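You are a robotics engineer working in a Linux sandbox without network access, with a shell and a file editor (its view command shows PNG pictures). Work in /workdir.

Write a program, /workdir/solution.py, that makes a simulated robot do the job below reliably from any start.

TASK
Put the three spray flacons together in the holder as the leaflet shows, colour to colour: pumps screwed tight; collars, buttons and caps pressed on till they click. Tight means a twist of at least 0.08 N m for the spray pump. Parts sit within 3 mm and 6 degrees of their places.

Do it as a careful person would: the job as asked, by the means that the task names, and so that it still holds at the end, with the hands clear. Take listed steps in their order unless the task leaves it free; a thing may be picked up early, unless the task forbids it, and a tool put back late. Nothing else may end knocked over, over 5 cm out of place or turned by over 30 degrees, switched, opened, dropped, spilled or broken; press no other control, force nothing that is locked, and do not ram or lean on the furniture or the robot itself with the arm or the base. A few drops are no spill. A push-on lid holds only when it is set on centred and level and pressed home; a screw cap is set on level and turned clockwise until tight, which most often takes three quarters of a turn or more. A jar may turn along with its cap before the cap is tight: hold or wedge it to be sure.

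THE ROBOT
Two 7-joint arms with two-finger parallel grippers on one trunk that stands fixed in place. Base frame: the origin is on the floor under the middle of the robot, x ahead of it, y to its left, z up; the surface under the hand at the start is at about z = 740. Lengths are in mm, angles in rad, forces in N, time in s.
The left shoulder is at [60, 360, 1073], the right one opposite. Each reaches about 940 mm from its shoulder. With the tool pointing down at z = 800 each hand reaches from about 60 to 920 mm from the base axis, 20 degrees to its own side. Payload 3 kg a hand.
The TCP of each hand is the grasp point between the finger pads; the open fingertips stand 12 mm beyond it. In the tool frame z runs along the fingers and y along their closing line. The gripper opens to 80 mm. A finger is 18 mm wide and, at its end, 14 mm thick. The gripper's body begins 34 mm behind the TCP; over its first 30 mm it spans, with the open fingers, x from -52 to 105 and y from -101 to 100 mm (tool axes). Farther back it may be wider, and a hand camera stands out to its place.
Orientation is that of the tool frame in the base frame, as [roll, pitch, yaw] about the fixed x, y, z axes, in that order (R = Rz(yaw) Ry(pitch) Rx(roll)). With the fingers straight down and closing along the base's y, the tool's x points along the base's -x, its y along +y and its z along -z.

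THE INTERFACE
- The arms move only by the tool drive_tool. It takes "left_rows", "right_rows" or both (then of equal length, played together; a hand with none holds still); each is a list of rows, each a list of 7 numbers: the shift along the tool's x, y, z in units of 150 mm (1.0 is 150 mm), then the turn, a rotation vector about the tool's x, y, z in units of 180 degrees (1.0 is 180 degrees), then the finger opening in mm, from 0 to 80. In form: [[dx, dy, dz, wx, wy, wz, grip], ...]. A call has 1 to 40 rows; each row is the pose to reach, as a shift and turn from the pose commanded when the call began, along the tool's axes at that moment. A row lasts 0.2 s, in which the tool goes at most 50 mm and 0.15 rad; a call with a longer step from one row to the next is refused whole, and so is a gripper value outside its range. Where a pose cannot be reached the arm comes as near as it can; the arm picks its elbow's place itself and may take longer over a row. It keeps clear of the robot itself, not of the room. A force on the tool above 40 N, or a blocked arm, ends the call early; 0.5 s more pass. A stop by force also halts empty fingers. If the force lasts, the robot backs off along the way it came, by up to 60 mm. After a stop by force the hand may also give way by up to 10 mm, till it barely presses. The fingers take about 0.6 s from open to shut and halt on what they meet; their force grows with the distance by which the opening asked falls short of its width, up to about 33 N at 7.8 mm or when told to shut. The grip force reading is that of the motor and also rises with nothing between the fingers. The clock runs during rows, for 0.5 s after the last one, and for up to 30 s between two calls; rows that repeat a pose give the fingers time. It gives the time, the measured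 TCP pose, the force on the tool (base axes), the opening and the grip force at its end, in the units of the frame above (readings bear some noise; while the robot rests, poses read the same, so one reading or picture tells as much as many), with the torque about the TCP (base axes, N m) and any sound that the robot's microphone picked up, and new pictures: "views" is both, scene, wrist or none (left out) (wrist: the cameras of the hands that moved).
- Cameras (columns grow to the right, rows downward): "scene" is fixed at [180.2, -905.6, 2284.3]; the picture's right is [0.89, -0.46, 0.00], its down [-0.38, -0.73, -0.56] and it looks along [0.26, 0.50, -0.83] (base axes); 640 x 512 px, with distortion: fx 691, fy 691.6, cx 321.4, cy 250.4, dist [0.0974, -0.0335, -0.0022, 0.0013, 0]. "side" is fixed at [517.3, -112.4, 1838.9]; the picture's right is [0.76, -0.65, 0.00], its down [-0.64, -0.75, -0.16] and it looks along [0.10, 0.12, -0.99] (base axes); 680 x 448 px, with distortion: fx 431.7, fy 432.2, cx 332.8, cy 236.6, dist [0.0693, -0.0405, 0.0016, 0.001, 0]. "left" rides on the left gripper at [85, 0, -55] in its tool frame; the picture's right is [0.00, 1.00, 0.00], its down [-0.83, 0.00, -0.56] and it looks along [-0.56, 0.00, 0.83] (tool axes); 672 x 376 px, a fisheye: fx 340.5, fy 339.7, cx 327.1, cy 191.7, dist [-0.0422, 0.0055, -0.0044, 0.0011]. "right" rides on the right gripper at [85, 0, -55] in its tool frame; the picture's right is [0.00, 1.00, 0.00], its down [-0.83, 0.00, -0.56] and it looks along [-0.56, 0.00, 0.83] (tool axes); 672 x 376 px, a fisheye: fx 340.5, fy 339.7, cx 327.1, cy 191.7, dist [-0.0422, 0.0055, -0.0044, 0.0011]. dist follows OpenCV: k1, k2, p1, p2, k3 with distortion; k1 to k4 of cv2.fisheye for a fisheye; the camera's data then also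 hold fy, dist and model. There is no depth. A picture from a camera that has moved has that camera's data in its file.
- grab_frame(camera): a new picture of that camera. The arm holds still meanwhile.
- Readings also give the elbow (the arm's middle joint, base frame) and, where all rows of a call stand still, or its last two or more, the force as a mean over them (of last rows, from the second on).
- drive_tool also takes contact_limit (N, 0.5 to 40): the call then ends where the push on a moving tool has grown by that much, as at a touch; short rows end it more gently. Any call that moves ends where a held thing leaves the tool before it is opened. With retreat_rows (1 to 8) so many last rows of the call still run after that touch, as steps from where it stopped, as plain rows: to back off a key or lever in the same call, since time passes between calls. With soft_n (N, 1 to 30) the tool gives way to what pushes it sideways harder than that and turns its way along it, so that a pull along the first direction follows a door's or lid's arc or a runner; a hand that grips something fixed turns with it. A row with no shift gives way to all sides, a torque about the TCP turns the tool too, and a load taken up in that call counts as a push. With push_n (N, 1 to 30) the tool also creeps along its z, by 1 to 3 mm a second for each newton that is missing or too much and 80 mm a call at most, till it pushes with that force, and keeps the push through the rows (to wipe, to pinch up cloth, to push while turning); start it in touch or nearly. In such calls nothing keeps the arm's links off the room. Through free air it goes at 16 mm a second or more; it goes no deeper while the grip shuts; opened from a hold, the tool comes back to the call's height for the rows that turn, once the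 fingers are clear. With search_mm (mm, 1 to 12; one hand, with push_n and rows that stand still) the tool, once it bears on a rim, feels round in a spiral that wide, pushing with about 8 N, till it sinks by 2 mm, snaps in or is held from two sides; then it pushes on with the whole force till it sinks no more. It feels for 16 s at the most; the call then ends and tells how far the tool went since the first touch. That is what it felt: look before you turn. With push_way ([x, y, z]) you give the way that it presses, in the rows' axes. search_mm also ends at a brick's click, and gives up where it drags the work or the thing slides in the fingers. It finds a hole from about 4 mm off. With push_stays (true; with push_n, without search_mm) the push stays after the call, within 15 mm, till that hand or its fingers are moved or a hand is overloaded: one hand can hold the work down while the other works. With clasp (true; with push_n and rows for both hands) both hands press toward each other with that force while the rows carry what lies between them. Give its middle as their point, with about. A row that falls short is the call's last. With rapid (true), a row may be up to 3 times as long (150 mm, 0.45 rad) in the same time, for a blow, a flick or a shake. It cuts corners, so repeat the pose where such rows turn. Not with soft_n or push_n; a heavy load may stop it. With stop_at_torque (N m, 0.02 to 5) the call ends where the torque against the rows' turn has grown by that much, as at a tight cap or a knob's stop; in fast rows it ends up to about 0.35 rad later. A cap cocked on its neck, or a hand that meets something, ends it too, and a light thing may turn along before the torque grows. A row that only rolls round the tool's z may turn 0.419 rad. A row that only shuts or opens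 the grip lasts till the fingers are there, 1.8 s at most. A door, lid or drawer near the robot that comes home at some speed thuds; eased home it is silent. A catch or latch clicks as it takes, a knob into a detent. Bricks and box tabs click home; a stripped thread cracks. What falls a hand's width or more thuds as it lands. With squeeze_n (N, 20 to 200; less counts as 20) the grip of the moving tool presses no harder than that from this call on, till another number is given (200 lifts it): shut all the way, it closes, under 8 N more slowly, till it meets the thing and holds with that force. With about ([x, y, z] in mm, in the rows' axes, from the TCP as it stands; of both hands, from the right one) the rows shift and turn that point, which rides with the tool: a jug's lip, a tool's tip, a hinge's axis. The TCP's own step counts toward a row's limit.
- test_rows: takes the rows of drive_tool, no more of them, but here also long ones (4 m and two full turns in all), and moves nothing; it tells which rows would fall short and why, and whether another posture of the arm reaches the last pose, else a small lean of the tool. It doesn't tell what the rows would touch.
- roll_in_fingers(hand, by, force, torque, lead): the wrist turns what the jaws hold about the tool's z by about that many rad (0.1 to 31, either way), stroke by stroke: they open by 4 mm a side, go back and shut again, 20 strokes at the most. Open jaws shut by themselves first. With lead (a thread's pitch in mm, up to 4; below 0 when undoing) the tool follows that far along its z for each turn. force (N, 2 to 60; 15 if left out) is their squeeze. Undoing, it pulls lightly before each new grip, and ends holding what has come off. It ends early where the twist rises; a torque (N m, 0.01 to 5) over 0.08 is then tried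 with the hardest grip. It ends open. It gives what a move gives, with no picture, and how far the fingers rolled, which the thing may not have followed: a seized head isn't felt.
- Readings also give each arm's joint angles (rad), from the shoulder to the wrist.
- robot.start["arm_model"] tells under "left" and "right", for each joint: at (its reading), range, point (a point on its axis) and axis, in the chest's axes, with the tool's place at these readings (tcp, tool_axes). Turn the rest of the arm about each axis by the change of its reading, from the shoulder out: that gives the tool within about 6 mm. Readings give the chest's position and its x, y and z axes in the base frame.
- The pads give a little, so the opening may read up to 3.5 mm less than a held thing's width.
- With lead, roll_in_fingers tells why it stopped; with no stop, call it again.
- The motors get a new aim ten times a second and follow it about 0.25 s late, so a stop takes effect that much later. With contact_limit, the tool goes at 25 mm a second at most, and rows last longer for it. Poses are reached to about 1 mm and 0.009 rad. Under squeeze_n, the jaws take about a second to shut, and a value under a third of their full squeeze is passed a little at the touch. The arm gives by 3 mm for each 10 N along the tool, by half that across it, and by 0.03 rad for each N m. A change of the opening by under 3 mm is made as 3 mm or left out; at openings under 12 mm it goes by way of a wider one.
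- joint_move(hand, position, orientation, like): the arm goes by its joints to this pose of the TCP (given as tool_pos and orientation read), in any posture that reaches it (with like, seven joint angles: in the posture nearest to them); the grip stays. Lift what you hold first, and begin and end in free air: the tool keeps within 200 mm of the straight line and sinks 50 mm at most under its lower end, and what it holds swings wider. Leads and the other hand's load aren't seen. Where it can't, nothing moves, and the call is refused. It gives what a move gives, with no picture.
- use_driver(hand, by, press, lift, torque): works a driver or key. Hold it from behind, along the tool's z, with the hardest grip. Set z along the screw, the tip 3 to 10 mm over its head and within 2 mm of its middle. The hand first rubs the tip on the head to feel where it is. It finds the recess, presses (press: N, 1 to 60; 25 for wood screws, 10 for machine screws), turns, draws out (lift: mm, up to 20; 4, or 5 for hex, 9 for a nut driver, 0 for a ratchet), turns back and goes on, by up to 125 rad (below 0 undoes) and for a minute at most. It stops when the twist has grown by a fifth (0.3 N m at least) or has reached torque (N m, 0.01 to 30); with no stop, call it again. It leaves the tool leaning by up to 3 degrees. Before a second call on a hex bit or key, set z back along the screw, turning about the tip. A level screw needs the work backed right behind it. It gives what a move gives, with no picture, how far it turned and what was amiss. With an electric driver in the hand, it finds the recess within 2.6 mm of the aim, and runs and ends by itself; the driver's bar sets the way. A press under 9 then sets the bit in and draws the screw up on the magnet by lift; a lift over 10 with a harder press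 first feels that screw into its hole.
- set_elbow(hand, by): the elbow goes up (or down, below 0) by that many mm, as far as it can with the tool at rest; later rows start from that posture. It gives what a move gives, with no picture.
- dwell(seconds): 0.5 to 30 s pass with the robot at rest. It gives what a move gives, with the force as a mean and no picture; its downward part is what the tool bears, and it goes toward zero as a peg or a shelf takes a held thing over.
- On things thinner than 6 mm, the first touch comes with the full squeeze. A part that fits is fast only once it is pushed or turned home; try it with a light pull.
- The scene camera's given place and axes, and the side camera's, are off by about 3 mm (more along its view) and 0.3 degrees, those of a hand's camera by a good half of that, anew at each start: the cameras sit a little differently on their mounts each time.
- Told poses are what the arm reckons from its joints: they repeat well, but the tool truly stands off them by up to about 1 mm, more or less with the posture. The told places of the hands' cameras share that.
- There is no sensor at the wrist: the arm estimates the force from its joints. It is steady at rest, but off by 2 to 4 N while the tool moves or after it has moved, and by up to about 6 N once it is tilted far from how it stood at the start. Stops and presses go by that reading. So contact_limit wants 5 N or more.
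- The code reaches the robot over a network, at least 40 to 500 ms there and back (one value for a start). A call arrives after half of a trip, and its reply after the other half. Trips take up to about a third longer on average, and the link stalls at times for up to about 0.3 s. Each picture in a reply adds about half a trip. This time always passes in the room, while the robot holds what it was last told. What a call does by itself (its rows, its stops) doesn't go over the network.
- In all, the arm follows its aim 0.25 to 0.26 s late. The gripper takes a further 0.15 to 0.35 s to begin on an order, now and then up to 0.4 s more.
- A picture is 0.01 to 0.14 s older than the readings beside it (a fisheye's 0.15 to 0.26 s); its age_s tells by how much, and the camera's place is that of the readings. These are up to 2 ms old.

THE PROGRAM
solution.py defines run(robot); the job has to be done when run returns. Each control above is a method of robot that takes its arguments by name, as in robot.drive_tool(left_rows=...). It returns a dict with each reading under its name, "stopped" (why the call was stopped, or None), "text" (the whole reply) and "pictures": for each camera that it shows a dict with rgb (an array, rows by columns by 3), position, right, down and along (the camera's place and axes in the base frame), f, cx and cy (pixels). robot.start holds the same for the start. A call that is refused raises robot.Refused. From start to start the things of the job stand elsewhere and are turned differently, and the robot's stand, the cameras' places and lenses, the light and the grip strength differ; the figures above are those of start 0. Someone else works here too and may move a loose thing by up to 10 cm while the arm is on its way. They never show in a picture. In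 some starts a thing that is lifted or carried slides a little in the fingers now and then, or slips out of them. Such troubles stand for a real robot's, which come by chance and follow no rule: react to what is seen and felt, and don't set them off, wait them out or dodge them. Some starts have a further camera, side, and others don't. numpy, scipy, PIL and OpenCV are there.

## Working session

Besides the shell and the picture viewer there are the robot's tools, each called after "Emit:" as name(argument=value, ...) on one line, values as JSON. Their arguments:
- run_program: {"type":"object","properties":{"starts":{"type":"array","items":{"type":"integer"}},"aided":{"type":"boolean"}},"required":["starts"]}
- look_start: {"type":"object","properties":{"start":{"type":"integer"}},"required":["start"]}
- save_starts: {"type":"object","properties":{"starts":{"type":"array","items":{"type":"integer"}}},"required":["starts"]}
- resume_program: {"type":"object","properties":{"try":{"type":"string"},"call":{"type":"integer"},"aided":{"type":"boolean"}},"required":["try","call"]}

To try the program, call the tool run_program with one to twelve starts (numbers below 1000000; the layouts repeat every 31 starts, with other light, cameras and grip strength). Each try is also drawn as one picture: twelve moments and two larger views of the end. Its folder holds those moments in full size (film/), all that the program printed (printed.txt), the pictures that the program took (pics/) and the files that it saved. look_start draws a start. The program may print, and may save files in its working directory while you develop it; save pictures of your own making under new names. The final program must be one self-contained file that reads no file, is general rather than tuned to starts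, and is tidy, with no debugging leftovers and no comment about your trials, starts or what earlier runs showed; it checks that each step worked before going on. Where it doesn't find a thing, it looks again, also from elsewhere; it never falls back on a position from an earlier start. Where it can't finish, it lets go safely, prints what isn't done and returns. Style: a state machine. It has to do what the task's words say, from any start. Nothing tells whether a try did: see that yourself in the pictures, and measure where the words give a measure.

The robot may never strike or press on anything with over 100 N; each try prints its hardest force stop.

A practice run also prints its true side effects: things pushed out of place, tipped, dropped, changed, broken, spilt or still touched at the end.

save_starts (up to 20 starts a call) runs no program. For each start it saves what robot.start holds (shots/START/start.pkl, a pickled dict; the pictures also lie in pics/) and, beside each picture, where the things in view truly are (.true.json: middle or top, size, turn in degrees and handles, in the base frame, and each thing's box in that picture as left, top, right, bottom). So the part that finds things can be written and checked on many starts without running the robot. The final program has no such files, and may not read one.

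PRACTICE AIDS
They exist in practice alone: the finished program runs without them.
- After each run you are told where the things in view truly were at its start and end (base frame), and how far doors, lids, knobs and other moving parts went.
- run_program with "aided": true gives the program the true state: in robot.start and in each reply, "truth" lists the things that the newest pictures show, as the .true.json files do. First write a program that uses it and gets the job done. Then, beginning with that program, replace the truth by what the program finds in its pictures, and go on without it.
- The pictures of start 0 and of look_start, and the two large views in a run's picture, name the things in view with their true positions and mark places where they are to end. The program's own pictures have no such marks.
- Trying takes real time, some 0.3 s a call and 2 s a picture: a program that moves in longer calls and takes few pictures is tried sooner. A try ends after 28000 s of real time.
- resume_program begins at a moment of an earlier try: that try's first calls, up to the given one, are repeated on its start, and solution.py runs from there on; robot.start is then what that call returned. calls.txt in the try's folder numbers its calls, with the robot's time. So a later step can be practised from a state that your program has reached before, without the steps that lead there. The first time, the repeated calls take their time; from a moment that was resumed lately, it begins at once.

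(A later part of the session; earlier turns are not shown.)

```bash
cd /workdir && ls -la . src tmp exp | head -120 && wc -l src/*.py
```

```text
.:
total 124
drwxr-xr-x  9 agent agent  4096 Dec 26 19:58 .
drwxr-xr-x 22 root  root   4096 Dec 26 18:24 ..
-rw-r--r--  1 agent agent   264 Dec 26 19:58 build.py
drwxr-xr-x  2 agent agent  4096 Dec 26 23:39 exp
drwxr-xr-x  2 agent agent  4096 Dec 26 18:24 pics
drwxr-xr-x 31 agent agent  4096 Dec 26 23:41 runs
drwxr-xr-x 37 agent agent  4096 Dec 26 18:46 shots
-rw-r--r--  1 agent agent 78915 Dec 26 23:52 solution.py
drwxr-xr-x  2 agent agent  4096 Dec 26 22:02 src
drwxr-xr-x  3 agent agent  4096 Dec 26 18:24 start0
drwxr-xr-x  2 agent agent  4096 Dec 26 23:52 tmp

exp:
total 60
drwxr-xr-x 2 agent agent 4096 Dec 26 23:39 .
drwxr-xr-x 9 agent agent 4096 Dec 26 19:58 ..
-rw-r--r-- 1 agent agent 2321 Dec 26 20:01 c1.py
-rw-r--r-- 1 agent agent 1415 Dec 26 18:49 e1.py
-rw-r--r-- 1 agent agent 1309 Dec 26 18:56 e2.py
-rw-r--r-- 1 agent agent  615 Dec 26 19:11 e3.py
-rw-r--r-- 1 agent agent 1130 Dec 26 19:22 e4.py
-rw-r--r-- 1 agent agent  871 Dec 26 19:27 e5.py
-rw-r--r-- 1 agent agent 1341 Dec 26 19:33 e6.py
-rw-r--r-- 1 agent agent 1234 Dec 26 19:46 e7.py
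-rw-r--r-- 1 agent agent 1062 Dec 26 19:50 e8.py
-rw-r--r-- 1 agent agent 2730 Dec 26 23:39 e9.py
-rw-r--r-- 1 agent agent 2974 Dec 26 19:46 lib.py
-rw-r--r-- 1 agent agent 6643 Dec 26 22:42 log.py

src:
total 112
drwxr-xr-x 2 agent agent  4096 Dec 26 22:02 .
drwxr-xr-x 9 agent agent  4096 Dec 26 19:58 ..
-rw-r--r-- 1 agent agent   693 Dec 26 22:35 00_head.py
-rw-r--r-- 1 agent agent  1823 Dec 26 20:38 10_geometry.py
-rw-r--r-- 1 agent agent  8504 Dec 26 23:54 20_arm.py
-rw-r--r-- 1 agent agent  6469 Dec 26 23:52 30_things.py
-rw-r--r-- 1 agent agent 14311 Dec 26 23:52 40_vision.py
-rw-r--r-- 1 agent agent  5377 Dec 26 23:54 50_survey.py
-rw-r--r-- 1 agent agent  8370 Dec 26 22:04 55_world.py
-rw-r--r-- 1 agent agent 17862 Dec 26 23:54 60_planning.py
-rw-r--r-- 1 agent agent 17429 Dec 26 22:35 70_job.py

tmp:
total 83976
drwxr-xr-x 2 agent agent     4096 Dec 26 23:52 .
drwxr-xr-x 9 agent agent     4096 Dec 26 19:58 ..
-rw-r--r-- 1 agent agent  2303288 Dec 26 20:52 a.png
-rw-r--r-- 1 agent agent      326 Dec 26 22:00 a1.py
-rw-r--r-- 1 agent agent      577 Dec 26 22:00 a2.py
-rw-r--r-- 1 agent agent     1345 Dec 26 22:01 a3.py
-rw-r--r-- 1 agent agent      946 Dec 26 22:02 a4.py
-rw-r--r-- 1 agent agent      538 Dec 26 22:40 a5.py
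-rw-r--r-- 1 agent agent  3256558 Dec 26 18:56 b.png
-rw-r--r-- 1 agent agent  1429743 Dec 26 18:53 c.png
-rw-r--r-- 1 agent agent     1298 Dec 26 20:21 cal.pkl
-rw-r--r-- 1 agent agent     2785 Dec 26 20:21 calib.py
-rw-r--r-- 1 agent agent     1082 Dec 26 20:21 calib2.py
-rw-r--r-- 1 agent agent      795 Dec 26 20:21 calib3.py
-rw-r--r-- 1 agent agent     1381 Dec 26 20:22 calib4.py
-rw-r--r-- 1 agent agent 48517821 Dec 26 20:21 cams.pkl
-rw-r--r-- 1 agent agent  1248033 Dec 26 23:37 cases.pkl
-rw-r--r-- 1 agent agent  2898257 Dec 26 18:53 d.png
-rw-r--r-- 1 agent agent     1260 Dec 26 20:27 data.py
-rw-r--r-- 1 agent agent     1661 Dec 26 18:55 dev.py
-rw-r--r-- 1 agent agent      620 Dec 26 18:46 dump.py
-rw-r--r-- 1 agent agent     7814 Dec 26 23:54 e1.py
-rw-r--r-- 1 agent agent      414 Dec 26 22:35 ed.py
-rw-r--r-- 1 agent agent     2268 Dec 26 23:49 ev.py
-rw-r--r-- 1 agent agent     1172 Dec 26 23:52 ev2.py
-rw-r--r-- 1 agent agent  1183761 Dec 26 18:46 leaf.png
-rw-r--r-- 1 agent agent     1877 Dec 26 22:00 lg.py
-rw-r--r-- 1 agent agent  2893231 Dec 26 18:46 m.png
-rw-r--r-- 1 agent agent  4497736 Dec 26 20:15 m_016_start6.png
-rw-r--r-- 1 agent agent  5072363 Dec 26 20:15 m_017_start25.png
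-rw-r--r-- 1 agent agent  5161640 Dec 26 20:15 m_017_start3.png
-rw-r--r-- 1 agent agent  5028528 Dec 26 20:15 m_017_start9.png
-rw-r--r-- 1 agent agent     1080 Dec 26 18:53 mont.py
-rw-r--r-- 1 agent agent  1270154 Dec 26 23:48 o.png
-rw-r--r-- 1 agent agent      558 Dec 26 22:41 p1.txt
-rw-r--r-- 1 agent agent      534 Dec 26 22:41 p2.txt
-rw-r--r-- 1 agent agent     4059 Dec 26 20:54 plansim.py
-rw-r--r-- 1 agent agent      233 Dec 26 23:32 q1.py
-rw-r--r-- 1 agent agent      492 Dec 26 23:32 q2.py
-rw-r--r-- 1 agent agent     1207 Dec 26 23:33 q3.py
-rw-r--r-- 1 agent agent      388 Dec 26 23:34 q4.py
-rw-r--r-- 1 agent agent      640 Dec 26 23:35 q5.py
-rw-r--r-- 1 agent agent     1001 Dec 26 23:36 q6.py
-rw-r--r-- 1 agent agent     1270 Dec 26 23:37 q7.py
-rw-r--r-- 1 agent agent      842 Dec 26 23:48 q8.py
-rw-r--r-- 1 agent agent      957 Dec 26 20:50 s1.py
-rw-r--r-- 1 agent agent      864 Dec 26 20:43 s2.py
-rw-r--r-- 1 agent agent     1525 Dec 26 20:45 s3.py
-rw-r--r-- 1 agent agent    78915 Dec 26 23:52 sol.py
-rw-r--r-- 1 agent agent      904 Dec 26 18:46 stat.py
-rw-r--r-- 1 agent agent      259 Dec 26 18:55 t1.py
-rw-r--r-- 1 agent agent     2001 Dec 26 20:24 t10.py
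-rw-r--r-- 1 agent agent      759 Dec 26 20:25 t11.py
-rw-r--r-- 1 agent agent     1922 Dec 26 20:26 t12.py
-rw-r--r-- 1 agent agent     1351 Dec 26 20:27 t13.py
-rw-r--r-- 1 agent agent      317 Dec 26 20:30 t14.py
-rw-r--r-- 1 agent agent      700 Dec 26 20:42 t15.py
-rw-r--r-- 1 agent agent      439 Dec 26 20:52 t16.py
-rw-r--r-- 1 agent agent      816 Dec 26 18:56 t2.py
-rw-r--r-- 1 agent agent      580 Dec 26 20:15 t3.py
-rw-r--r-- 1 agent agent      333 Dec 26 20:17 t4.py
-rw-r--r-- 1 agent agent      497 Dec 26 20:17 t5.py
-rw-r--r-- 1 agent agent     2124 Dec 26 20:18 t6.py
-rw-r--r-- 1 agent agent      660 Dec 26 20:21 t7.py
-rw-r--r-- 1 agent agent      672 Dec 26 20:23 t8.py
-rw-r--r-- 1 agent agent     2534 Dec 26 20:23 t9.py
-rw-r--r-- 1 agent agent      211 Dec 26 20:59 t_log.py
-rw-r--r-- 1 agent agent      465 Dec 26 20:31 v1.py
-rw-r--r-- 1 agent agent   217664 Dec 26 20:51 w0.pkl
-rw-r--r-- 1 agent agent   217664 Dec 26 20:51 w1.pkl
-rw-r--r-- 1 agent agent   217664 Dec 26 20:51 w2.pkl
-rw-r--r-- 1 agent agent   217095 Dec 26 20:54 w3.pkl
   22 src/00_head.py
   61 src/10_geometry.py
  158 src/20_arm.py
  150 src/30_things.py
  249 src/40_vision.py
  107 src/50_survey.py
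  146 src/55_world.py
  313 src/60_planning.py
  375 src/70_job.py
 1581 total
```

```bash
cd /workdir && cat src/00_head.py src/10_geometry.py src/20_arm.py
```

```text
"""Put three spray flacons together in their holder, in the leaflet's order.

Lengths are in mm and angles in rad. A tool pose is (x, y, z, yaw, tilt): the
jaws always close along a level line, yaw is the way the hand camera looks, and
a positive tilt lowers the camera's side of the hand.
"""
from collections import Counter
from dataclasses import dataclass, replace
from functools import cache
from itertools import combinations, product

import cv2
import numpy as np
from scipy.spatial.transform import Rotation

DEG = np.pi / 180
UP = np.array([0.0, 0.0, 1.0])
TABLE = 740.0


class Trouble(Exception):
    """A step did not go as planned; the job looks again and goes on from there."""
# ---------------------------------------------------------------- geometry

def unit(v):
    return v / (np.linalg.norm(v, axis=-1, keepdims=True) + 1e-12)


def dot(a, b):
    return np.sum(a * b, axis=-1)


def wrap(angle, period=2 * np.pi):
    return (angle + period / 2) % period - period / 2


def heading(yaw):
    return np.stack([np.cos(yaw), np.sin(yaw), np.zeros_like(yaw, dtype=float)], -1)


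def bearing(v):
    return np.arctan2(v[..., 1], v[..., 0])


def turn(rotvec):
    return Rotation.from_rotvec(rotvec).as_matrix()


def tool_axes(pose):
    """The tool's x, y and z as columns, for one pose or an array of them."""
    ahead, tilt = heading(pose[..., 3]), pose[..., 4:5]
    return np.stack([-ahead * np.cos(tilt) - UP * np.sin(tilt),
                     np.cross(UP, ahead),
                     ahead * np.sin(tilt) - UP * np.cos(tilt)], -1)


def tool_pose(place, axes):
    """The pose that comes nearest to a tool frame, for one frame or an array of them."""
    yaw = bearing(axes[..., 1]) - np.pi / 2
    tilt = np.arctan2(dot(axes[..., 2], heading(yaw)), -axes[..., 2, 2])
    return np.concatenate([place, np.stack([yaw, tilt], -1)], -1)


def shifted(pose, shift):
    return pose + shift @ np.eye(3, 5)


def between(a, b, step=10.0, angle=4 * DEG):
    """Poses from a to b, both included."""
    n = max(np.linalg.norm(b[:3] - a[:3]) / step, np.abs(b[3:] - a[3:]).max() / angle, 1)
    return np.linspace(a, b, int(np.ceil(n)) + 1)


def densely(waypoints):
    return np.vstack([waypoints[:1]] + [between(a, b)[1:] for a, b in zip(waypoints, waypoints[1:])])


def grid(xs, ys, zs):
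    return np.stack(np.meshgrid(xs, ys, zs, indexing='ij'), -1).reshape(-1, 3).astype(float)


def ring(radius, z, count=32):
    return radius * heading(np.arange(count) * 2 * np.pi / count) + z * UP
# ---------------------------------------------------------------- arms

UPPER_ARM, FOREARM, FOREARM_BEND = 326.6, 392.8, 12.1 * DEG
WRIST_OFFSET, TOOL_LENGTH = 88.0, 207.0
MAX_STRETCH, EASY_STRETCH = 718.0, 706.0    # shoulder to wrist
ROLL_MIDDLE, ROLL_PLAY = 45 * DEG, 156 * DEG
GIVE_UP, GIVE_OUT = 0.75, 0.11      # mm by which an outstretched arm yields to each newton from below
CAMERA = np.array([85.0, 0.0, -55.0])
OPEN = 80.0
TOUCH = 7.0                         # the force at which a feeling move ends
PARK, PARK_JOINTS = np.array([400.0, 490.0, 1060.0]), [-0.36, -0.45, 0.0, 2.55, 0.0, 1.05, -0.36]


class Arm:
    """One arm: what it can reach, and its moves."""

    def __init__(self, robot, name):
        self.robot, self.name = robot, name
        self.side = 1 if name == 'left' else -1
        self.shoulder = np.add(robot.start['chest position'], robot.start['arm_model'][name]['point'][1])
        self.opening, self.parked, self.eye = OPEN, False, None
        self.clicks = 0
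        self.read(robot.start)

    def read(self, reply):
        name = self.name
        self.place = np.array(reply[name + '_tool_pos'], float)
        self.axes = Rotation.from_euler('xyz', reply[name + '_orientation']).as_matrix()
        self.force = np.array(reply[name + '_wrist_force'], float)
        self.width = reply[name + '_grip_width']
        self.joints = np.array(reply[name + '_joint angles'], float)
        self.clicks += 'snap' in str(reply.get('heard'))
        self.stopped = reply['stopped']
        self.lag = np.zeros(3)      # how far the commanded place is taken to lie from the measured one

    @property
    def pose(self):
        return tool_pose(self.place, self.axes)

    def posture(self, poses):
        """The wrist's place, its bend and sway, and the hand's roll, with the elbow up."""
        axes = tool_axes(poses)
        along = axes[..., 2]
        flange = poses[..., :3] - TOOL_LENGTH * along - self.shoulder
        lead = heading(bearing(flange))
        for _ in range(4):
            wrist = flange - WRIST_OFFSET * lead
            span, out = np.linalg.norm(wrist, axis=-1), heading(bearing(wrist))
            inner = np.arccos(np.minimum((FOREARM ** 2 + span ** 2 - UPPER_ARM ** 2) / (2 * FOREARM * span), 1))
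            pitch = (np.arcsin(wrist[..., 2] / span) - inner - FOREARM_BEND)[..., None]
            forearm = out * np.cos(pitch) + UP * np.sin(pitch)
            lead = unit(forearm - dot(forearm, along)[..., None] * along)
        sway = np.arctan2(dot(along, np.cross(UP, out)), dot(along, out * np.sin(pitch) - UP * np.cos(pitch)))
        roll = np.arctan2(-dot(lead, axes[..., 1]), -dot(lead, axes[..., 0]))
        middle = -self.side * ROLL_MIDDLE
        return wrist + self.shoulder, np.arccos(dot(forearm, along)), sway, wrap(roll - middle) + middle

    def strain(self, poses, leeway=0.0):
        """How awkward the poses are: near 0 if easy, infinite if out of reach. In passing, the wrist has some leeway."""
        wrist, bend, sway, roll = self.posture(poses)
        span = np.linalg.norm(wrist - self.shoulder, axis=-1)
        roll = np.abs(roll + self.side * ROLL_MIDDLE)
        strain = (np.maximum(span - 675, 0) / 25) ** 2 + (np.maximum(0.6 - bend, 0) / 0.3) ** 2 \
            + (sway / (70 * DEG)) ** 2 + (np.maximum(roll - 70 * DEG, 0) / (90 * DEG)) ** 2
        fine = (span < MAX_STRETCH) & (bend > 0.22 - leeway) & (np.abs(sway) < 75 * DEG + leeway) & (roll < ROLL_PLAY + leeway)
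        return np.where(fine, strain, np.inf)

    def drawn_in(self, poses, span=EASY_STRETCH):
        """The poses, moved toward the shoulder as far as is needed to reach them."""
        for _ in range(3):
            wrist = self.posture(poses)[0] - self.shoulder
            excess = np.maximum(np.linalg.norm(wrist, axis=-1, keepdims=True) - span, 0)
            poses = shifted(poses, -excess * heading(bearing(wrist)))
        return poses

    def unwound(self, goal):
        """The goal with the yaw that the last joint can turn to from where it is."""
        now = self.pose
        swing = wrap(bearing(goal[:3] - self.shoulder) - bearing(now[:3] - self.shoulder))
        expected = now[3] + swing + self.posture(goal)[3] - self.side * self.joints[6]
        return np.r_[goal[:3], expected + wrap(goal[3] - expected), goal[4]]

    def drive(self, rows, **options):
        self.parked = False
        self.read(self.robot.drive_tool(**{self.name + '_rows': rows}, **options))

    def rows(self, poses):
        shifts = (poses[:, :3] - self.place - self.lag) @ self.axes / 150
        turns = Rotation.from_matrix(self.axes.T @ tool_axes(poses)).as_rotvec() / np.pi
        return np.c_[shifts, turns, np.full(len(poses), self.opening)].tolist()

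    def follow(self, waypoints, step=42.0, **options):
        """Go through the waypoints, gently at both ends. True if nothing stopped the hand."""
        path = densely(np.vstack([self.pose, waypoints]))
        moves = np.diff(path, axis=0)
        effort = np.r_[0, np.cumsum(np.maximum(np.linalg.norm(moves[:, :3], axis=1) / step,
                                               np.linalg.norm(moves[:, 3:], axis=1) / 0.13) + 1e-9)]
        easing = [0.3, 0.7] if effort[-1] > 0.4 else []
        strides = np.array(easing + [1.0] * max(int(np.ceil(effort[-1])) - 1, 1) + easing[::-1])
        marks = np.cumsum(strides) / strides.sum() * effort[-1]
        poses = np.stack([np.interp(marks, effort, column) for column in path.T], -1)
        for stretch in np.array_split(poses, int(np.ceil(len(poses) / 22))):
            self.drive(self.rows(np.vstack([stretch, stretch[-1]])), **options)
            if self.stopped:
                return False
            if self.miss(stretch[-1])[0] < 3:
                self.lag = (stretch[-1, :3] - self.place) / 2
        return True

    def miss(self, goal):
        return np.linalg.norm(goal[:3] - self.place), np.abs(wrap(goal[3:] - self.pose[3:])).max()

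    def move(self, goal, step=42.0, **options):
        """A straight move. True if nothing stopped the hand."""
        yaw = self.pose[3]
        return self.follow([np.r_[goal[:3], yaw + wrap(goal[3] - yaw), goal[4]]], step, **options)

    def feel(self, goal, step=5.0):
        """A slow move that ends at a touch. True if it met nothing."""
        return self.move(goal, step, contact_limit=TOUCH)

    def grip(self, opening, **options):
        if abs(opening - self.width) > 1 or opening != self.opening:
            self.opening, lag = float(opening), self.lag
            self.drive([[0.0] * 6 + [self.opening]], **options)
            self.lag = lag

    def spin(self, angle, opening, **options):
        """Turn about the vertical through the TCP, then open or shut the fingers. True if nothing stopped the hand."""
        tilt = self.pose[4] if abs(self.pose[4]) > 2 * DEG else 0.0
        rotvec = -angle / np.pi * np.array([np.sin(tilt), 0, np.cos(tilt)])
        steps = int(np.ceil(abs(angle) / (0.14 if tilt else 0.39)))
        rows = [[0.0] * 3 + (rotvec * min(k / steps, 1)).tolist() + [self.opening] for k in range(1, steps + 2)]
        self.opening = float(opening)
        self.drive(rows + [rows[-1][:6] + [self.opening]], **options)
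        return not self.stopped

    def push(self, force, rows=10, **options):
        """Bear straight down with that force. That leaves the commanded place well below the measured one."""
        self.drive([[0.0] * 6 + [self.opening]] * rows, push_n=force, push_way=(-UP @ self.axes).tolist(), **options)
        self.lag = -max(self.force[2], 0) * (GIVE_UP * UP + GIVE_OUT * heading(bearing(self.place - self.shoulder)))

    def rise(self, height):
        """Straight up, drawing in where the arm is too short for that."""
        if self.place[2] < height - 3:
            self.follow(self.drawn_in(between(self.pose, shifted(self.pose, (height - self.place[2]) * UP))[1:], MAX_STRETCH))

    def park(self):
        """Fold away high on the arm's own side, in a known posture."""
        if not self.parked:
            self.rise(PARK[2] - 60)
            self.read(self.robot.joint_move(hand=self.name, position=(PARK * [1, self.side, 1]).tolist(),
                                            orientation=[np.pi, 0.0, np.pi], like=PARK_JOINTS))
            self.parked = not self.stopped

    def shot(self, load=()):
        picture = self.robot.grab_frame(camera=self.name)['pictures'][self.name]
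        return Shot(picture, self.place, self.axes, self.width, load)
```

```bash
cd /workdir && cat src/30_things.py src/40_vision.py
```

```text
# ---------------------------------------------------------------- things

@dataclass(eq=False)
class Solid:
    """A box or an upright cylinder in a thing's own frame."""
    size: tuple
    middle: tuple = (0, 0, 0)
    round: bool = False
    paint: str = ''                 # what its outline is told by: a colour, 'own' or '' for none
    bevel: float = 0.0
    clear: bool = False

    def __post_init__(self):
        self.half, self.middle = np.array(self.size) / 2, np.array(self.middle, float)
        if self.round:
            radius, height = self.half[0], self.half[2]
            cuts = [(self.bevel, 0), (0, self.bevel)] if self.bevel else [(0, 0)]
            corners = [ring(radius - a, end * (height - b)) for a, b in cuts for end in (-1, 1)]
        else:
            bulges = self.bevel * unit(grid(*[(0, 1)] * 3)[1:]) if self.bevel else [0]
            corners = [grid(*[(-h, h) for h in self.half - self.bevel + bulge]) for bulge in bulges]
        self.corners = np.vstack(corners) + self.middle


def box(x, y, low, high, at=(0, 0), **options):
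    return Solid((x, y, high - low), (*at, (low + high) / 2), **options)


def cylinder(width, low, high, **options):
    return box(width, width, low, high, round=True, **options)


@dataclass(eq=False)
class Thing:
    name: str
    colour: str
    solids: list
    centre: np.ndarray
    axes: np.ndarray
    score: float = 0.0              # how well the last pictures bore its outline out, from 0 to 1
    certainty: float = 0.0          # the evidence that its open end is where its axes say

    def __str__(self):
        return f'{self.colour} {self.name}'

    @property
    def axis(self):
        return self.axes[:, 2]

    def placed(self, points):
        return self.centre + points @ self.axes.T

    def local(self, points):
        return (points - self.centre) @ self.axes

    def corners(self):
        return self.placed(np.vstack([solid.corners for solid in self.solids]))


def solids_of(things):
    return [(thing, solid) for thing in things for solid in thing.solids]


@dataclass
class Kind:
    """A kind of part. Its z is up as it is mounted; its origin is the middle of the first solid, the one gripped."""
    colour: str                     # '' if it has the colour of its pocket
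    solids: list
    seat: float                     # the height of that middle when the part is home
    entry: float                    # how far above that it meets the rim that it has to pass
    perch: float = 0.0              # how far above that it rests until it is pressed or screwed home
    mouth: float = 0.0              # how wide the opening at its lower end is
    push: float = 0.0               # the force with which it is pressed


COLOURS = ('red', 'green', 'blue')
KINDS = {       # in the leaflet's order
    'flacon': Kind('', [box(46, 30, -32, 32, paint='own', bevel=3, clear=True), cylinder(14, 32, 43, paint='own', clear=True)],
                   seat=778, entry=20),
    'pump': Kind('white', [cylinder(19.6, -6.5, 6.5, paint='own', bevel=0.6), cylinder(10, 6.5, 9.5, paint='own'),
                           cylinder(4, 9.5, 16.5, paint='own'), cylinder(7, -19, -6.5),
                           cylinder(3, -61.5, -19, paint='own')],
                 seat=818, entry=9.5, perch=5.5),
    'collar': Kind('gold', [cylinder(23.8, -8, 8, paint='own', bevel=0.5)],
                   seat=818, entry=14, perch=3, mouth=20, push=28),
    'button': Kind('black', [cylinder(12.6, -6.75, 6.75, paint='own', bevel=0.5)],
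                   seat=836, entry=5, perch=2, mouth=7, push=13),
    'cap': Kind('', [cylinder(30.2, -19, 19, paint='own', bevel=0.8)],
                seat=829, entry=16, perch=3, mouth=25, push=24),
}
PITCH = 3.0

POCKETS = {colour: (x, 5.0) for colour, x in zip(COLOURS, (-75.0, 0.0, 75.0))}
PATCHES = {colour: box(40, 15, 26, 26, at=(x, -23.5), paint=colour) for colour, (x, _) in POCKETS.items()}
HOLDER = [box(230, 72, 0, 26, paint='white'), *PATCHES.values()]
TRAY = [box(280, 260, 0, 6), *(box(280, 4.5, 0, 9.5, at=(0, y)) for y in (-128, 128)),
        *(box(4.5, 260, 0, 9.5, at=(x, 0)) for x in (-138, 138))]
RACK, RACK_HOLES = [box(190, 32, 0, 66)], (-70.0, 0.0, 70.0)
LEAFLET = [box(290 - 2 * x, 430, 0, (x + 10) / np.tan(25 * DEG), at=(145, 0)) for x in range(0, 136, 10)]

OPEN_PADS = [box(14.6, 10.8, -6.4, 10.4, at=(0, side * 44.85), paint='own') for side in (-1, 1)]
FINGER_FLANKS = grid(np.arange(-5, 6), (-56, -55, -54, 54, 55, 56), [-13])
PALM = box(64, 204, -100, -34)
HAND_BODY = [PALM, box(24, 100, -100, -38, at=(-42, 0)), box(74, 44, -85, -46, at=(67, 0)),
             box(164, 164, -140, -105), box(110, 110, -250, -140)]


def fingers(opening):
    """Their solids in the tool's frame."""
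    return [box(width, thickness, low, high, at=(0, side * (opening / 2 + out + thickness / 2)))
            for width, thickness, out, low, high in ((18, 15, -0.5, -7, 12), (20, 18, 7, -16, -5), (22, 16, 12, -34, -14))
            for side in (-1, 1)]


def colour_of(name, pocket):
    return KINDS[name].colour or pocket


def part(name, colour, centre, axes):
    return Thing(name, colour, KINDS[name].solids, np.array(centre, float), axes)


def standing(name, colour, solids, x, y, yaw):
    """Something that has its origin on the table."""
    return Thing(name, colour, solids, np.array([x, y, TABLE]), turn(yaw * UP))


def attitudes(name):
    """The ways in which a part may stand (first) and lie, each as its axes at several yaws."""
    side = turn([0, (99 if name == 'pump' else 90) * DEG, 0])
    yaws = turn(np.arange(0, 360, 40)[:, None] * DEG * UP)
    if name == 'flacon':
        return [yaws, yaws @ side, yaws @ side @ turn(90 * DEG * UP)]
    return [yaws[:1], yaws @ side]


def resting(name, colour, x, y, axes, support):
    """A part that rests with its gripped solid on something of that height."""
    return part(name, colour, [x, y, support - (KINDS[name].solids[0].corners @ axes[2]).min()], axes)


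def squared(thing):
    """The part without the slight lean that a fit leaves; a round one with its y level."""
    if abs(thing.axis[2]) > np.cos(9 * DEG):
        axes = turn(bearing(thing.axes[:, 0]) * UP)
        return replace(thing, axes=axes * [1, np.sign(thing.axis[2]), np.sign(thing.axis[2])])
    if thing.solids[0].round:
        level = unit(np.cross(UP, thing.axis))
        return replace(thing, axes=np.c_[np.cross(level, thing.axis), level, thing.axis])
    return thing
# ---------------------------------------------------------------- pictures

GLARE = 0.3                         # px


class View:
    """A hand camera's picture, with the camera's place and what of the hand is in the way."""

    def __init__(self, picture, origin, axes, gains=1.0, screens=()):
        self.origin, self.axes, self.screens = origin, axes, screens
        self.focal = np.array([picture['f'], picture['fy']])
        self.middle = np.array([picture['cx'], picture['cy']])
        self.lens = np.r_[picture['dist'][:4][::-1], 1.0]
        self.rgb = (picture['rgb'] * gains).astype(np.float32)
        self.size = np.array(self.rgb.shape[1::-1])
        self.fields = {}

    def pixels(self, points):
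        local = (points - self.origin) @ self.axes
        aside = np.linalg.norm(local[..., :2], axis=-1, keepdims=True) + 1e-9
        angle = np.minimum(np.arctan2(aside, local[..., 2:]), 1.4)
        return self.middle + self.focal * local[..., :2] / aside * angle * np.polyval(self.lens, angle ** 2)

    def frames(self, pixels, margin=3):
        inside = np.all((pixels > margin) & (pixels < self.size - 1 - margin), axis=-1)
        return inside & (np.linalg.norm(pixels - self.middle, axis=-1) < 335 - margin)

    def field(self, colour, faint=False):
        """An image that is higher on things of that colour than round them, by 1 where it is plain."""
        if (colour, faint) not in self.fields:
            smooth = cv2.GaussianBlur(self.rgb, (0, 0), 0.8)
            total = smooth.sum(-1) + 12
            r, g, b = np.moveaxis(smooth, -1, 0) / total
            tint = np.maximum(np.maximum(r, g), b) - np.minimum(np.minimum(r, g), b)
            if colour == 'black':
                image = -np.log(total) / 0.4
            elif colour == 'white':
                image = np.log(total) / 0.3 - tint / 0.2
            elif colour == 'pale':
                image = np.clip((0.07 - tint) / 0.03, 0, 1)
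            elif colour == 'grey':
                image = np.clip((0.032 - g + (r + b) / 2) / 0.03, 0, 1)
            else:
                excess = {'red': r - np.maximum(g, b) - np.maximum(g - b, 0), 'green': g - np.maximum(r, b),
                          'blue': b - np.maximum(r, g), 'gold': np.minimum(r, g) - b - 0.04}[colour]
                image = np.clip(excess / 0.03, -1, 2.5) if faint else np.clip((excess - 0.045) / 0.06, 0, 1)
            self.fields[colour, faint] = image
        return self.fields[colour, faint]

    def shows(self, points, things=(), margin=3):
        return self.frames(self.pixels(points), margin) & ~Screens([*things, *self.screens]).cut(self.origin, points)

    def brightness(self, points):
        return np.log(np.median(sample(self.rgb, self.pixels(points)[None]).sum(-1)) + 10)

    def outline(self, thing, solid, spacing=4.0):
        """Points round the silhouette of one of a thing's solids, and their outward normals in the picture."""
        corners = thing.placed(solid.corners)
        nearest = solid.middle + np.clip(thing.local(self.origin) - solid.middle, -solid.half, solid.half)
        rays, toward = unit(corners - self.origin), unit(thing.placed(nearest) - self.origin)
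        across = unit(np.cross(self.axes[:, 1], toward))
        flat = rays @ np.c_[across, np.cross(toward, across)] / np.maximum(rays @ toward, 1e-3)[:, None]
        hull = cv2.convexHull(np.float32(1000 * flat), returnPoints=False)[:, 0]
        hull = np.r_[hull, hull[0]]
        run = np.r_[0, np.cumsum(np.linalg.norm(np.diff(rays[hull], axis=0), axis=1))] * self.focal[0] + 1e-9
        count = int(np.clip(run[-1] / spacing, 20, 140))
        marks = (np.arange(count) + 0.5) * run[-1] / count + np.array([[0.0], [-0.7], [0.7]])
        points = np.stack([np.interp(marks % run[-1], run, column) for column in corners[hull].T], -1)
        before, after = self.pixels(points[1:])
        return points[0], unit(after - before)[:, ::-1] * [1, -1]

    def unhidden(self, things):
        """An image that is 1 where neither the hand nor these things cover the picture."""
        mask = np.zeros(self.rgb.shape[:2], np.uint8)
        for thing, solid in solids_of([*self.screens, *things]):
            cv2.fillPoly(mask, [np.int32(np.round(self.pixels(self.outline(thing, solid)[0])))], 1)
        return np.float32(1 - cv2.dilate(mask, np.ones((5, 5), np.uint8)))

    def edges(self, pixels, normals, colour, reach, clear):
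        """How far out along each normal the colour ends, and how plainly. On a clear thing it may be faint."""
        steps = np.arange(-reach - 2, reach + 2.01, 0.5)
        spots = pixels[:, None] + steps[:, None] * normals[:, None]
        beside = normals[:, None, ::-1] * [1, -1]
        rgb = sum(sample(self.rgb, spots + side * beside) for side in (-1, 0, 1))
        slope = np.linalg.norm(rgb[:, 6:-2] - rgb[:, 2:-6], axis=-1)
        level = sample(self.field(colour), spots)
        contrast = level[:, :-8] - level[:, 8:]
        if colour == 'white':       # in shade it may be darker than what is behind it
            contrast = np.maximum(contrast, -0.8 * contrast * sample(self.field('pale'), spots[:, :-8]))
        if clear:
            level = sample(self.field(colour, faint=True), spots)
            contrast = np.maximum(contrast, level[:, :-8] - level[:, 8:])
        contrast = np.clip(contrast, 0, 1)
        steps, each = steps[4:-4], np.arange(len(pixels))
        merit = np.sqrt(slope) * contrast * np.exp(-0.5 * (steps / reach) ** 2)
        best = np.clip(merit.argmax(1), 1, len(steps) - 2)
        for _ in range(2):
            best = np.clip(best + slope[each[:, None], best[:, None] + [-1, 0, 1]].argmax(1) - 1, 1, len(steps) - 2)
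        low, peak, high = (slope[each, best + k] for k in (-1, 0, 1))
        nudge = np.clip((high - low) / np.maximum(2 * peak - low - high, 1e-3) / 2, -1, 1)
        return steps[best] + nudge / 2, contrast[each, best]


def sample(image, pixels):
    pixels = np.float32(pixels)
    return cv2.remap(image, pixels[..., 0], pixels[..., 1], cv2.INTER_LINEAR, borderMode=cv2.BORDER_REPLICATE)


class Screens:
    """The solids of some things, set out for asking which lines of sight they cut."""

    def __init__(self, things):
        pairs = solids_of(things)
        self.middles = np.reshape([thing.placed(solid.middle) for thing, solid in pairs], (-1, 3))
        self.axes = np.reshape([thing.axes for thing, _ in pairs], (-1, 3, 3))
        self.halves = np.reshape([solid.half for _, solid in pairs], (-1, 1, 3))
        self.round = np.array([solid.round for _, solid in pairs], bool)[:, None]

    def cut(self, origin, points, beyond=-1.5):
        """Whether a solid lies on the line from the origin to each point, or that far beyond it."""
        start = (origin - self.middles)[:, None] @ self.axes
        way = unit(points - origin) @ self.axes + 1e-9
        ends = np.sort(np.stack([(side * self.halves - start) / way for side in (-1, 1)]), axis=0)
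        enter, leave = ends[0].max(-1), ends[1].min(-1)
        slope = dot(way[..., :2], way[..., :2])
        nearest = -dot(start[..., :2], way[..., :2]) / slope
        slack = nearest ** 2 - (dot(start[..., :2], start[..., :2]) - self.halves[..., 0] ** 2) / slope
        chord = np.sign(slack) * np.sqrt(np.abs(slack))
        enter = np.where(self.round, np.maximum(enter, nearest - chord), enter)
        leave = np.where(self.round, np.minimum(leave, nearest + chord), leave)
        return np.any((enter < leave) & (leave > 0) & (enter < np.linalg.norm(points - origin, axis=1) + beyond), axis=0)


def outline_gaps(thing, view, screens, reach):
    """Along the thing's visible outline: the points, px per mm across it, the gaps to the edges seen, their weights."""
    found, itself = [np.zeros((0, 8))], Screens([thing])
    for solid in thing.solids:
        if not solid.paint:
            continue
        points, normals = view.outline(thing, solid)
        pixels = view.pixels(points)
        beyond = [[-np.inf if other is solid else np.inf if other.paint == solid.paint else -1.5] for other in thing.solids]
        seen = view.frames(pixels) & ~screens.cut(view.origin, points) & ~itself.cut(view.origin, points, beyond)
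        if seen.any():
            points, normals, pixels = points[seen], normals[seen], pixels[seen]
            colour = thing.colour if solid.paint == 'own' else solid.paint
            gaps, weights = view.edges(pixels, normals, colour, reach, solid.clear)
            rates = dot(view.pixels(points[:, None] + np.eye(3) / 10) - pixels[:, None], normals[:, None]) * 10
            found.append(np.c_[points, rates, gaps, weights])
    return np.vstack(found)


def fitted(thing, views, play, others=(), reaches=(8, 4, 2, 2), frame=np.eye(3)):
    """The thing, shifted and turned until its outline lies on the edges in the views.

    play tells how far off it may be: three shifts and three turns, in the axes of frame.
    A seventh unknown takes up the glare that makes a whole outline look wider or narrower.
    """
    screens = [Screens([*others, *view.screens]) for view in views]
    play, total = np.r_[play, GLARE], np.zeros(7)
    for reach in reaches:
        found = np.vstack([outline_gaps(thing, view, screen, reach) for view, screen in zip(views, screens)])
        if len(found) < 8:
            return replace(thing, score=0.0)
        points, rates, gaps, weights = found[:, :3], found[:, 3:6], found[:, 6] - total[6] * GLARE, found[:, 7]
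        effect = np.c_[rates @ frame, np.cross(points - thing.centre, rates) @ frame, np.ones(len(gaps))] * play
        step = np.zeros(7)
        for tolerance in reach * np.array([0.8, 0.5, 0.35, 0.3]):
            trust = weights / (1 + ((gaps - effect @ step) / tolerance) ** 2) ** 2 / tolerance ** 2 / 4
            step = np.linalg.solve(effect.T * trust @ effect + np.eye(7), effect.T * trust @ gaps - total)
        total += step
        thing = replace(thing, centre=thing.centre + frame @ (step * play)[:3],
                        axes=turn(frame @ (step * play)[3:6]) @ thing.axes)
    return replace(thing, score=np.mean(weights * np.exp(-((gaps - effect @ step) / 1.5) ** 2)))


def measured_in_hand(held, views):
    """A part held upright, in the tool's frame, as the hand's camera shows it. It may have slid down or swung."""
    seen = fitted(held, views, [0.8, 0.3, 0.8, 0.005, 0.04, 0.005], reaches=(6, 3, 2, 2))
    if seen.score < 0.6 or np.linalg.norm(seen.centre - held.centre) > 1.8:
        plumb = turn([0, np.arctan2(held.axis[0], held.axis[2]), 0])
        guesses = [replace(held, centre=swing @ held.centre - slide * plumb[:, 2], axes=swing @ held.axes)
                   for slide in (0, 5, 10) for swing in turn(grid([0], (-0.5, -0.25, 0, 0.25, 0.5), [0]))]
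        slid = max((fitted(guess, views[:1], [1.5, 0.3, 4, 0.005, 0.15, 0.005], (), (12, 6, 3, 2), plumb) for guess in guesses),
                   key=lambda thing: thing.score - 0.3 * np.linalg.norm(thing.axis - held.axis))
        slid = fitted(slid, views, [0.8, 0.3, 0.8, 0.005, 0.04, 0.005], reaches=(3, 2, 2))
        seen = slid if slid.score > seen.score + 0.05 or np.linalg.norm(slid.centre - held.centre) > 2.5 else seen
    if seen.score < 0.25:
        raise Trouble(f'the {held} does not lie in the fingers as it should')
    return seen


def mouth_evidence(thing, views, others):
    """Above 0 if the views show the part's dark open end where its axes say, below 0 if at the other end."""
    mouth, (radius, _, half) = KINDS[thing.name].mouth / 2, thing.solids[0].half
    evidence = 0.0
    for view, end in product(views, (-1, 1)):
        sight = thing.local(view.origin) - end * half * UP
        facing, rim = end * unit(sight)[2], thing.placed(ring((radius + mouth) / 2, end * half))
        if mouth and facing > 0.3 and view.shows(rim, others).all():
            inside = view.brightness(thing.placed(np.vstack([ring(share * mouth, end * half) for share in (0.6, 0.8)])))
            depth = view.brightness(rim) - inside - 0.2
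            if abs(thing.axis[2]) < 0.7:
                side = ring(radius, 0.0)
                depth = (depth + view.brightness(thing.placed(side[side @ sight > 0])) - inside - 1.2) / 2
            evidence -= end * np.clip(depth, -0.5, 0.5) * (facing - 0.25) * (150 / np.linalg.norm(sight)) ** 2
    return evidence


@dataclass
class Shot:
    """A picture as it came, and the hand's readings at the time."""
    picture: dict
    place: np.ndarray
    axes: np.ndarray
    width: float
    load: tuple = ()

    def camera_axes(self):
        """In the tool's frame."""
        return self.axes.T @ np.array([self.picture[key] for key in ('right', 'down', 'along')]).T


class Eye:
    """A hand camera. Its true seat and its colour cast are found from the open fingers in its pictures."""

    def __init__(self, shots):
        self.offset = np.mean([shot.picture['position'] - shot.place - shot.axes @ CAMERA for shot in shots], axis=0)
        told = Rotation.from_matrix([shot.camera_axes() for shot in shots]).mean().as_matrix()
        views = [View(shot.picture, CAMERA, told) for shot in shots]
        pads = Thing('pads', 'black', OPEN_PADS, np.zeros(3), np.eye(3))
        pads = fitted(pads, views, [3, 3, 3, 0.003, 0.003, 0.003], reaches=(16, 10, 6, 3, 2))
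        if pads.score < 0.3:
            raise Trouble('a hand camera does not show its fingers')
        self.origin, self.twist, self.axes = pads.local(CAMERA), pads.axes.T, pads.axes.T @ told
        flanks = pads.placed(FINGER_FLANKS)
        grey = np.median([sample(view.rgb, view.pixels(flanks)[None]) for view in views], axis=(0, 1, 2))
        self.gains = grey.mean() / grey

    def view(self, shot):
        """The shot in the base frame."""
        hand = Thing('hand', '', [*fingers(shot.width), PALM], shot.place, shot.axes)
        origin = shot.picture['position'] - self.offset + shot.axes @ (self.origin - CAMERA)
        return View(shot.picture, origin, shot.axes @ self.twist @ shot.camera_axes(), self.gains, [hand, *shot.load])

    def close_view(self, shot):
        """The shot in the tool's frame, for what the hand holds."""
        hand = Thing('hand', '', [*fingers(shot.width), PALM], np.zeros(3), np.eye(3))
        return View(shot.picture, self.origin, self.axes, self.gains, [hand])
```

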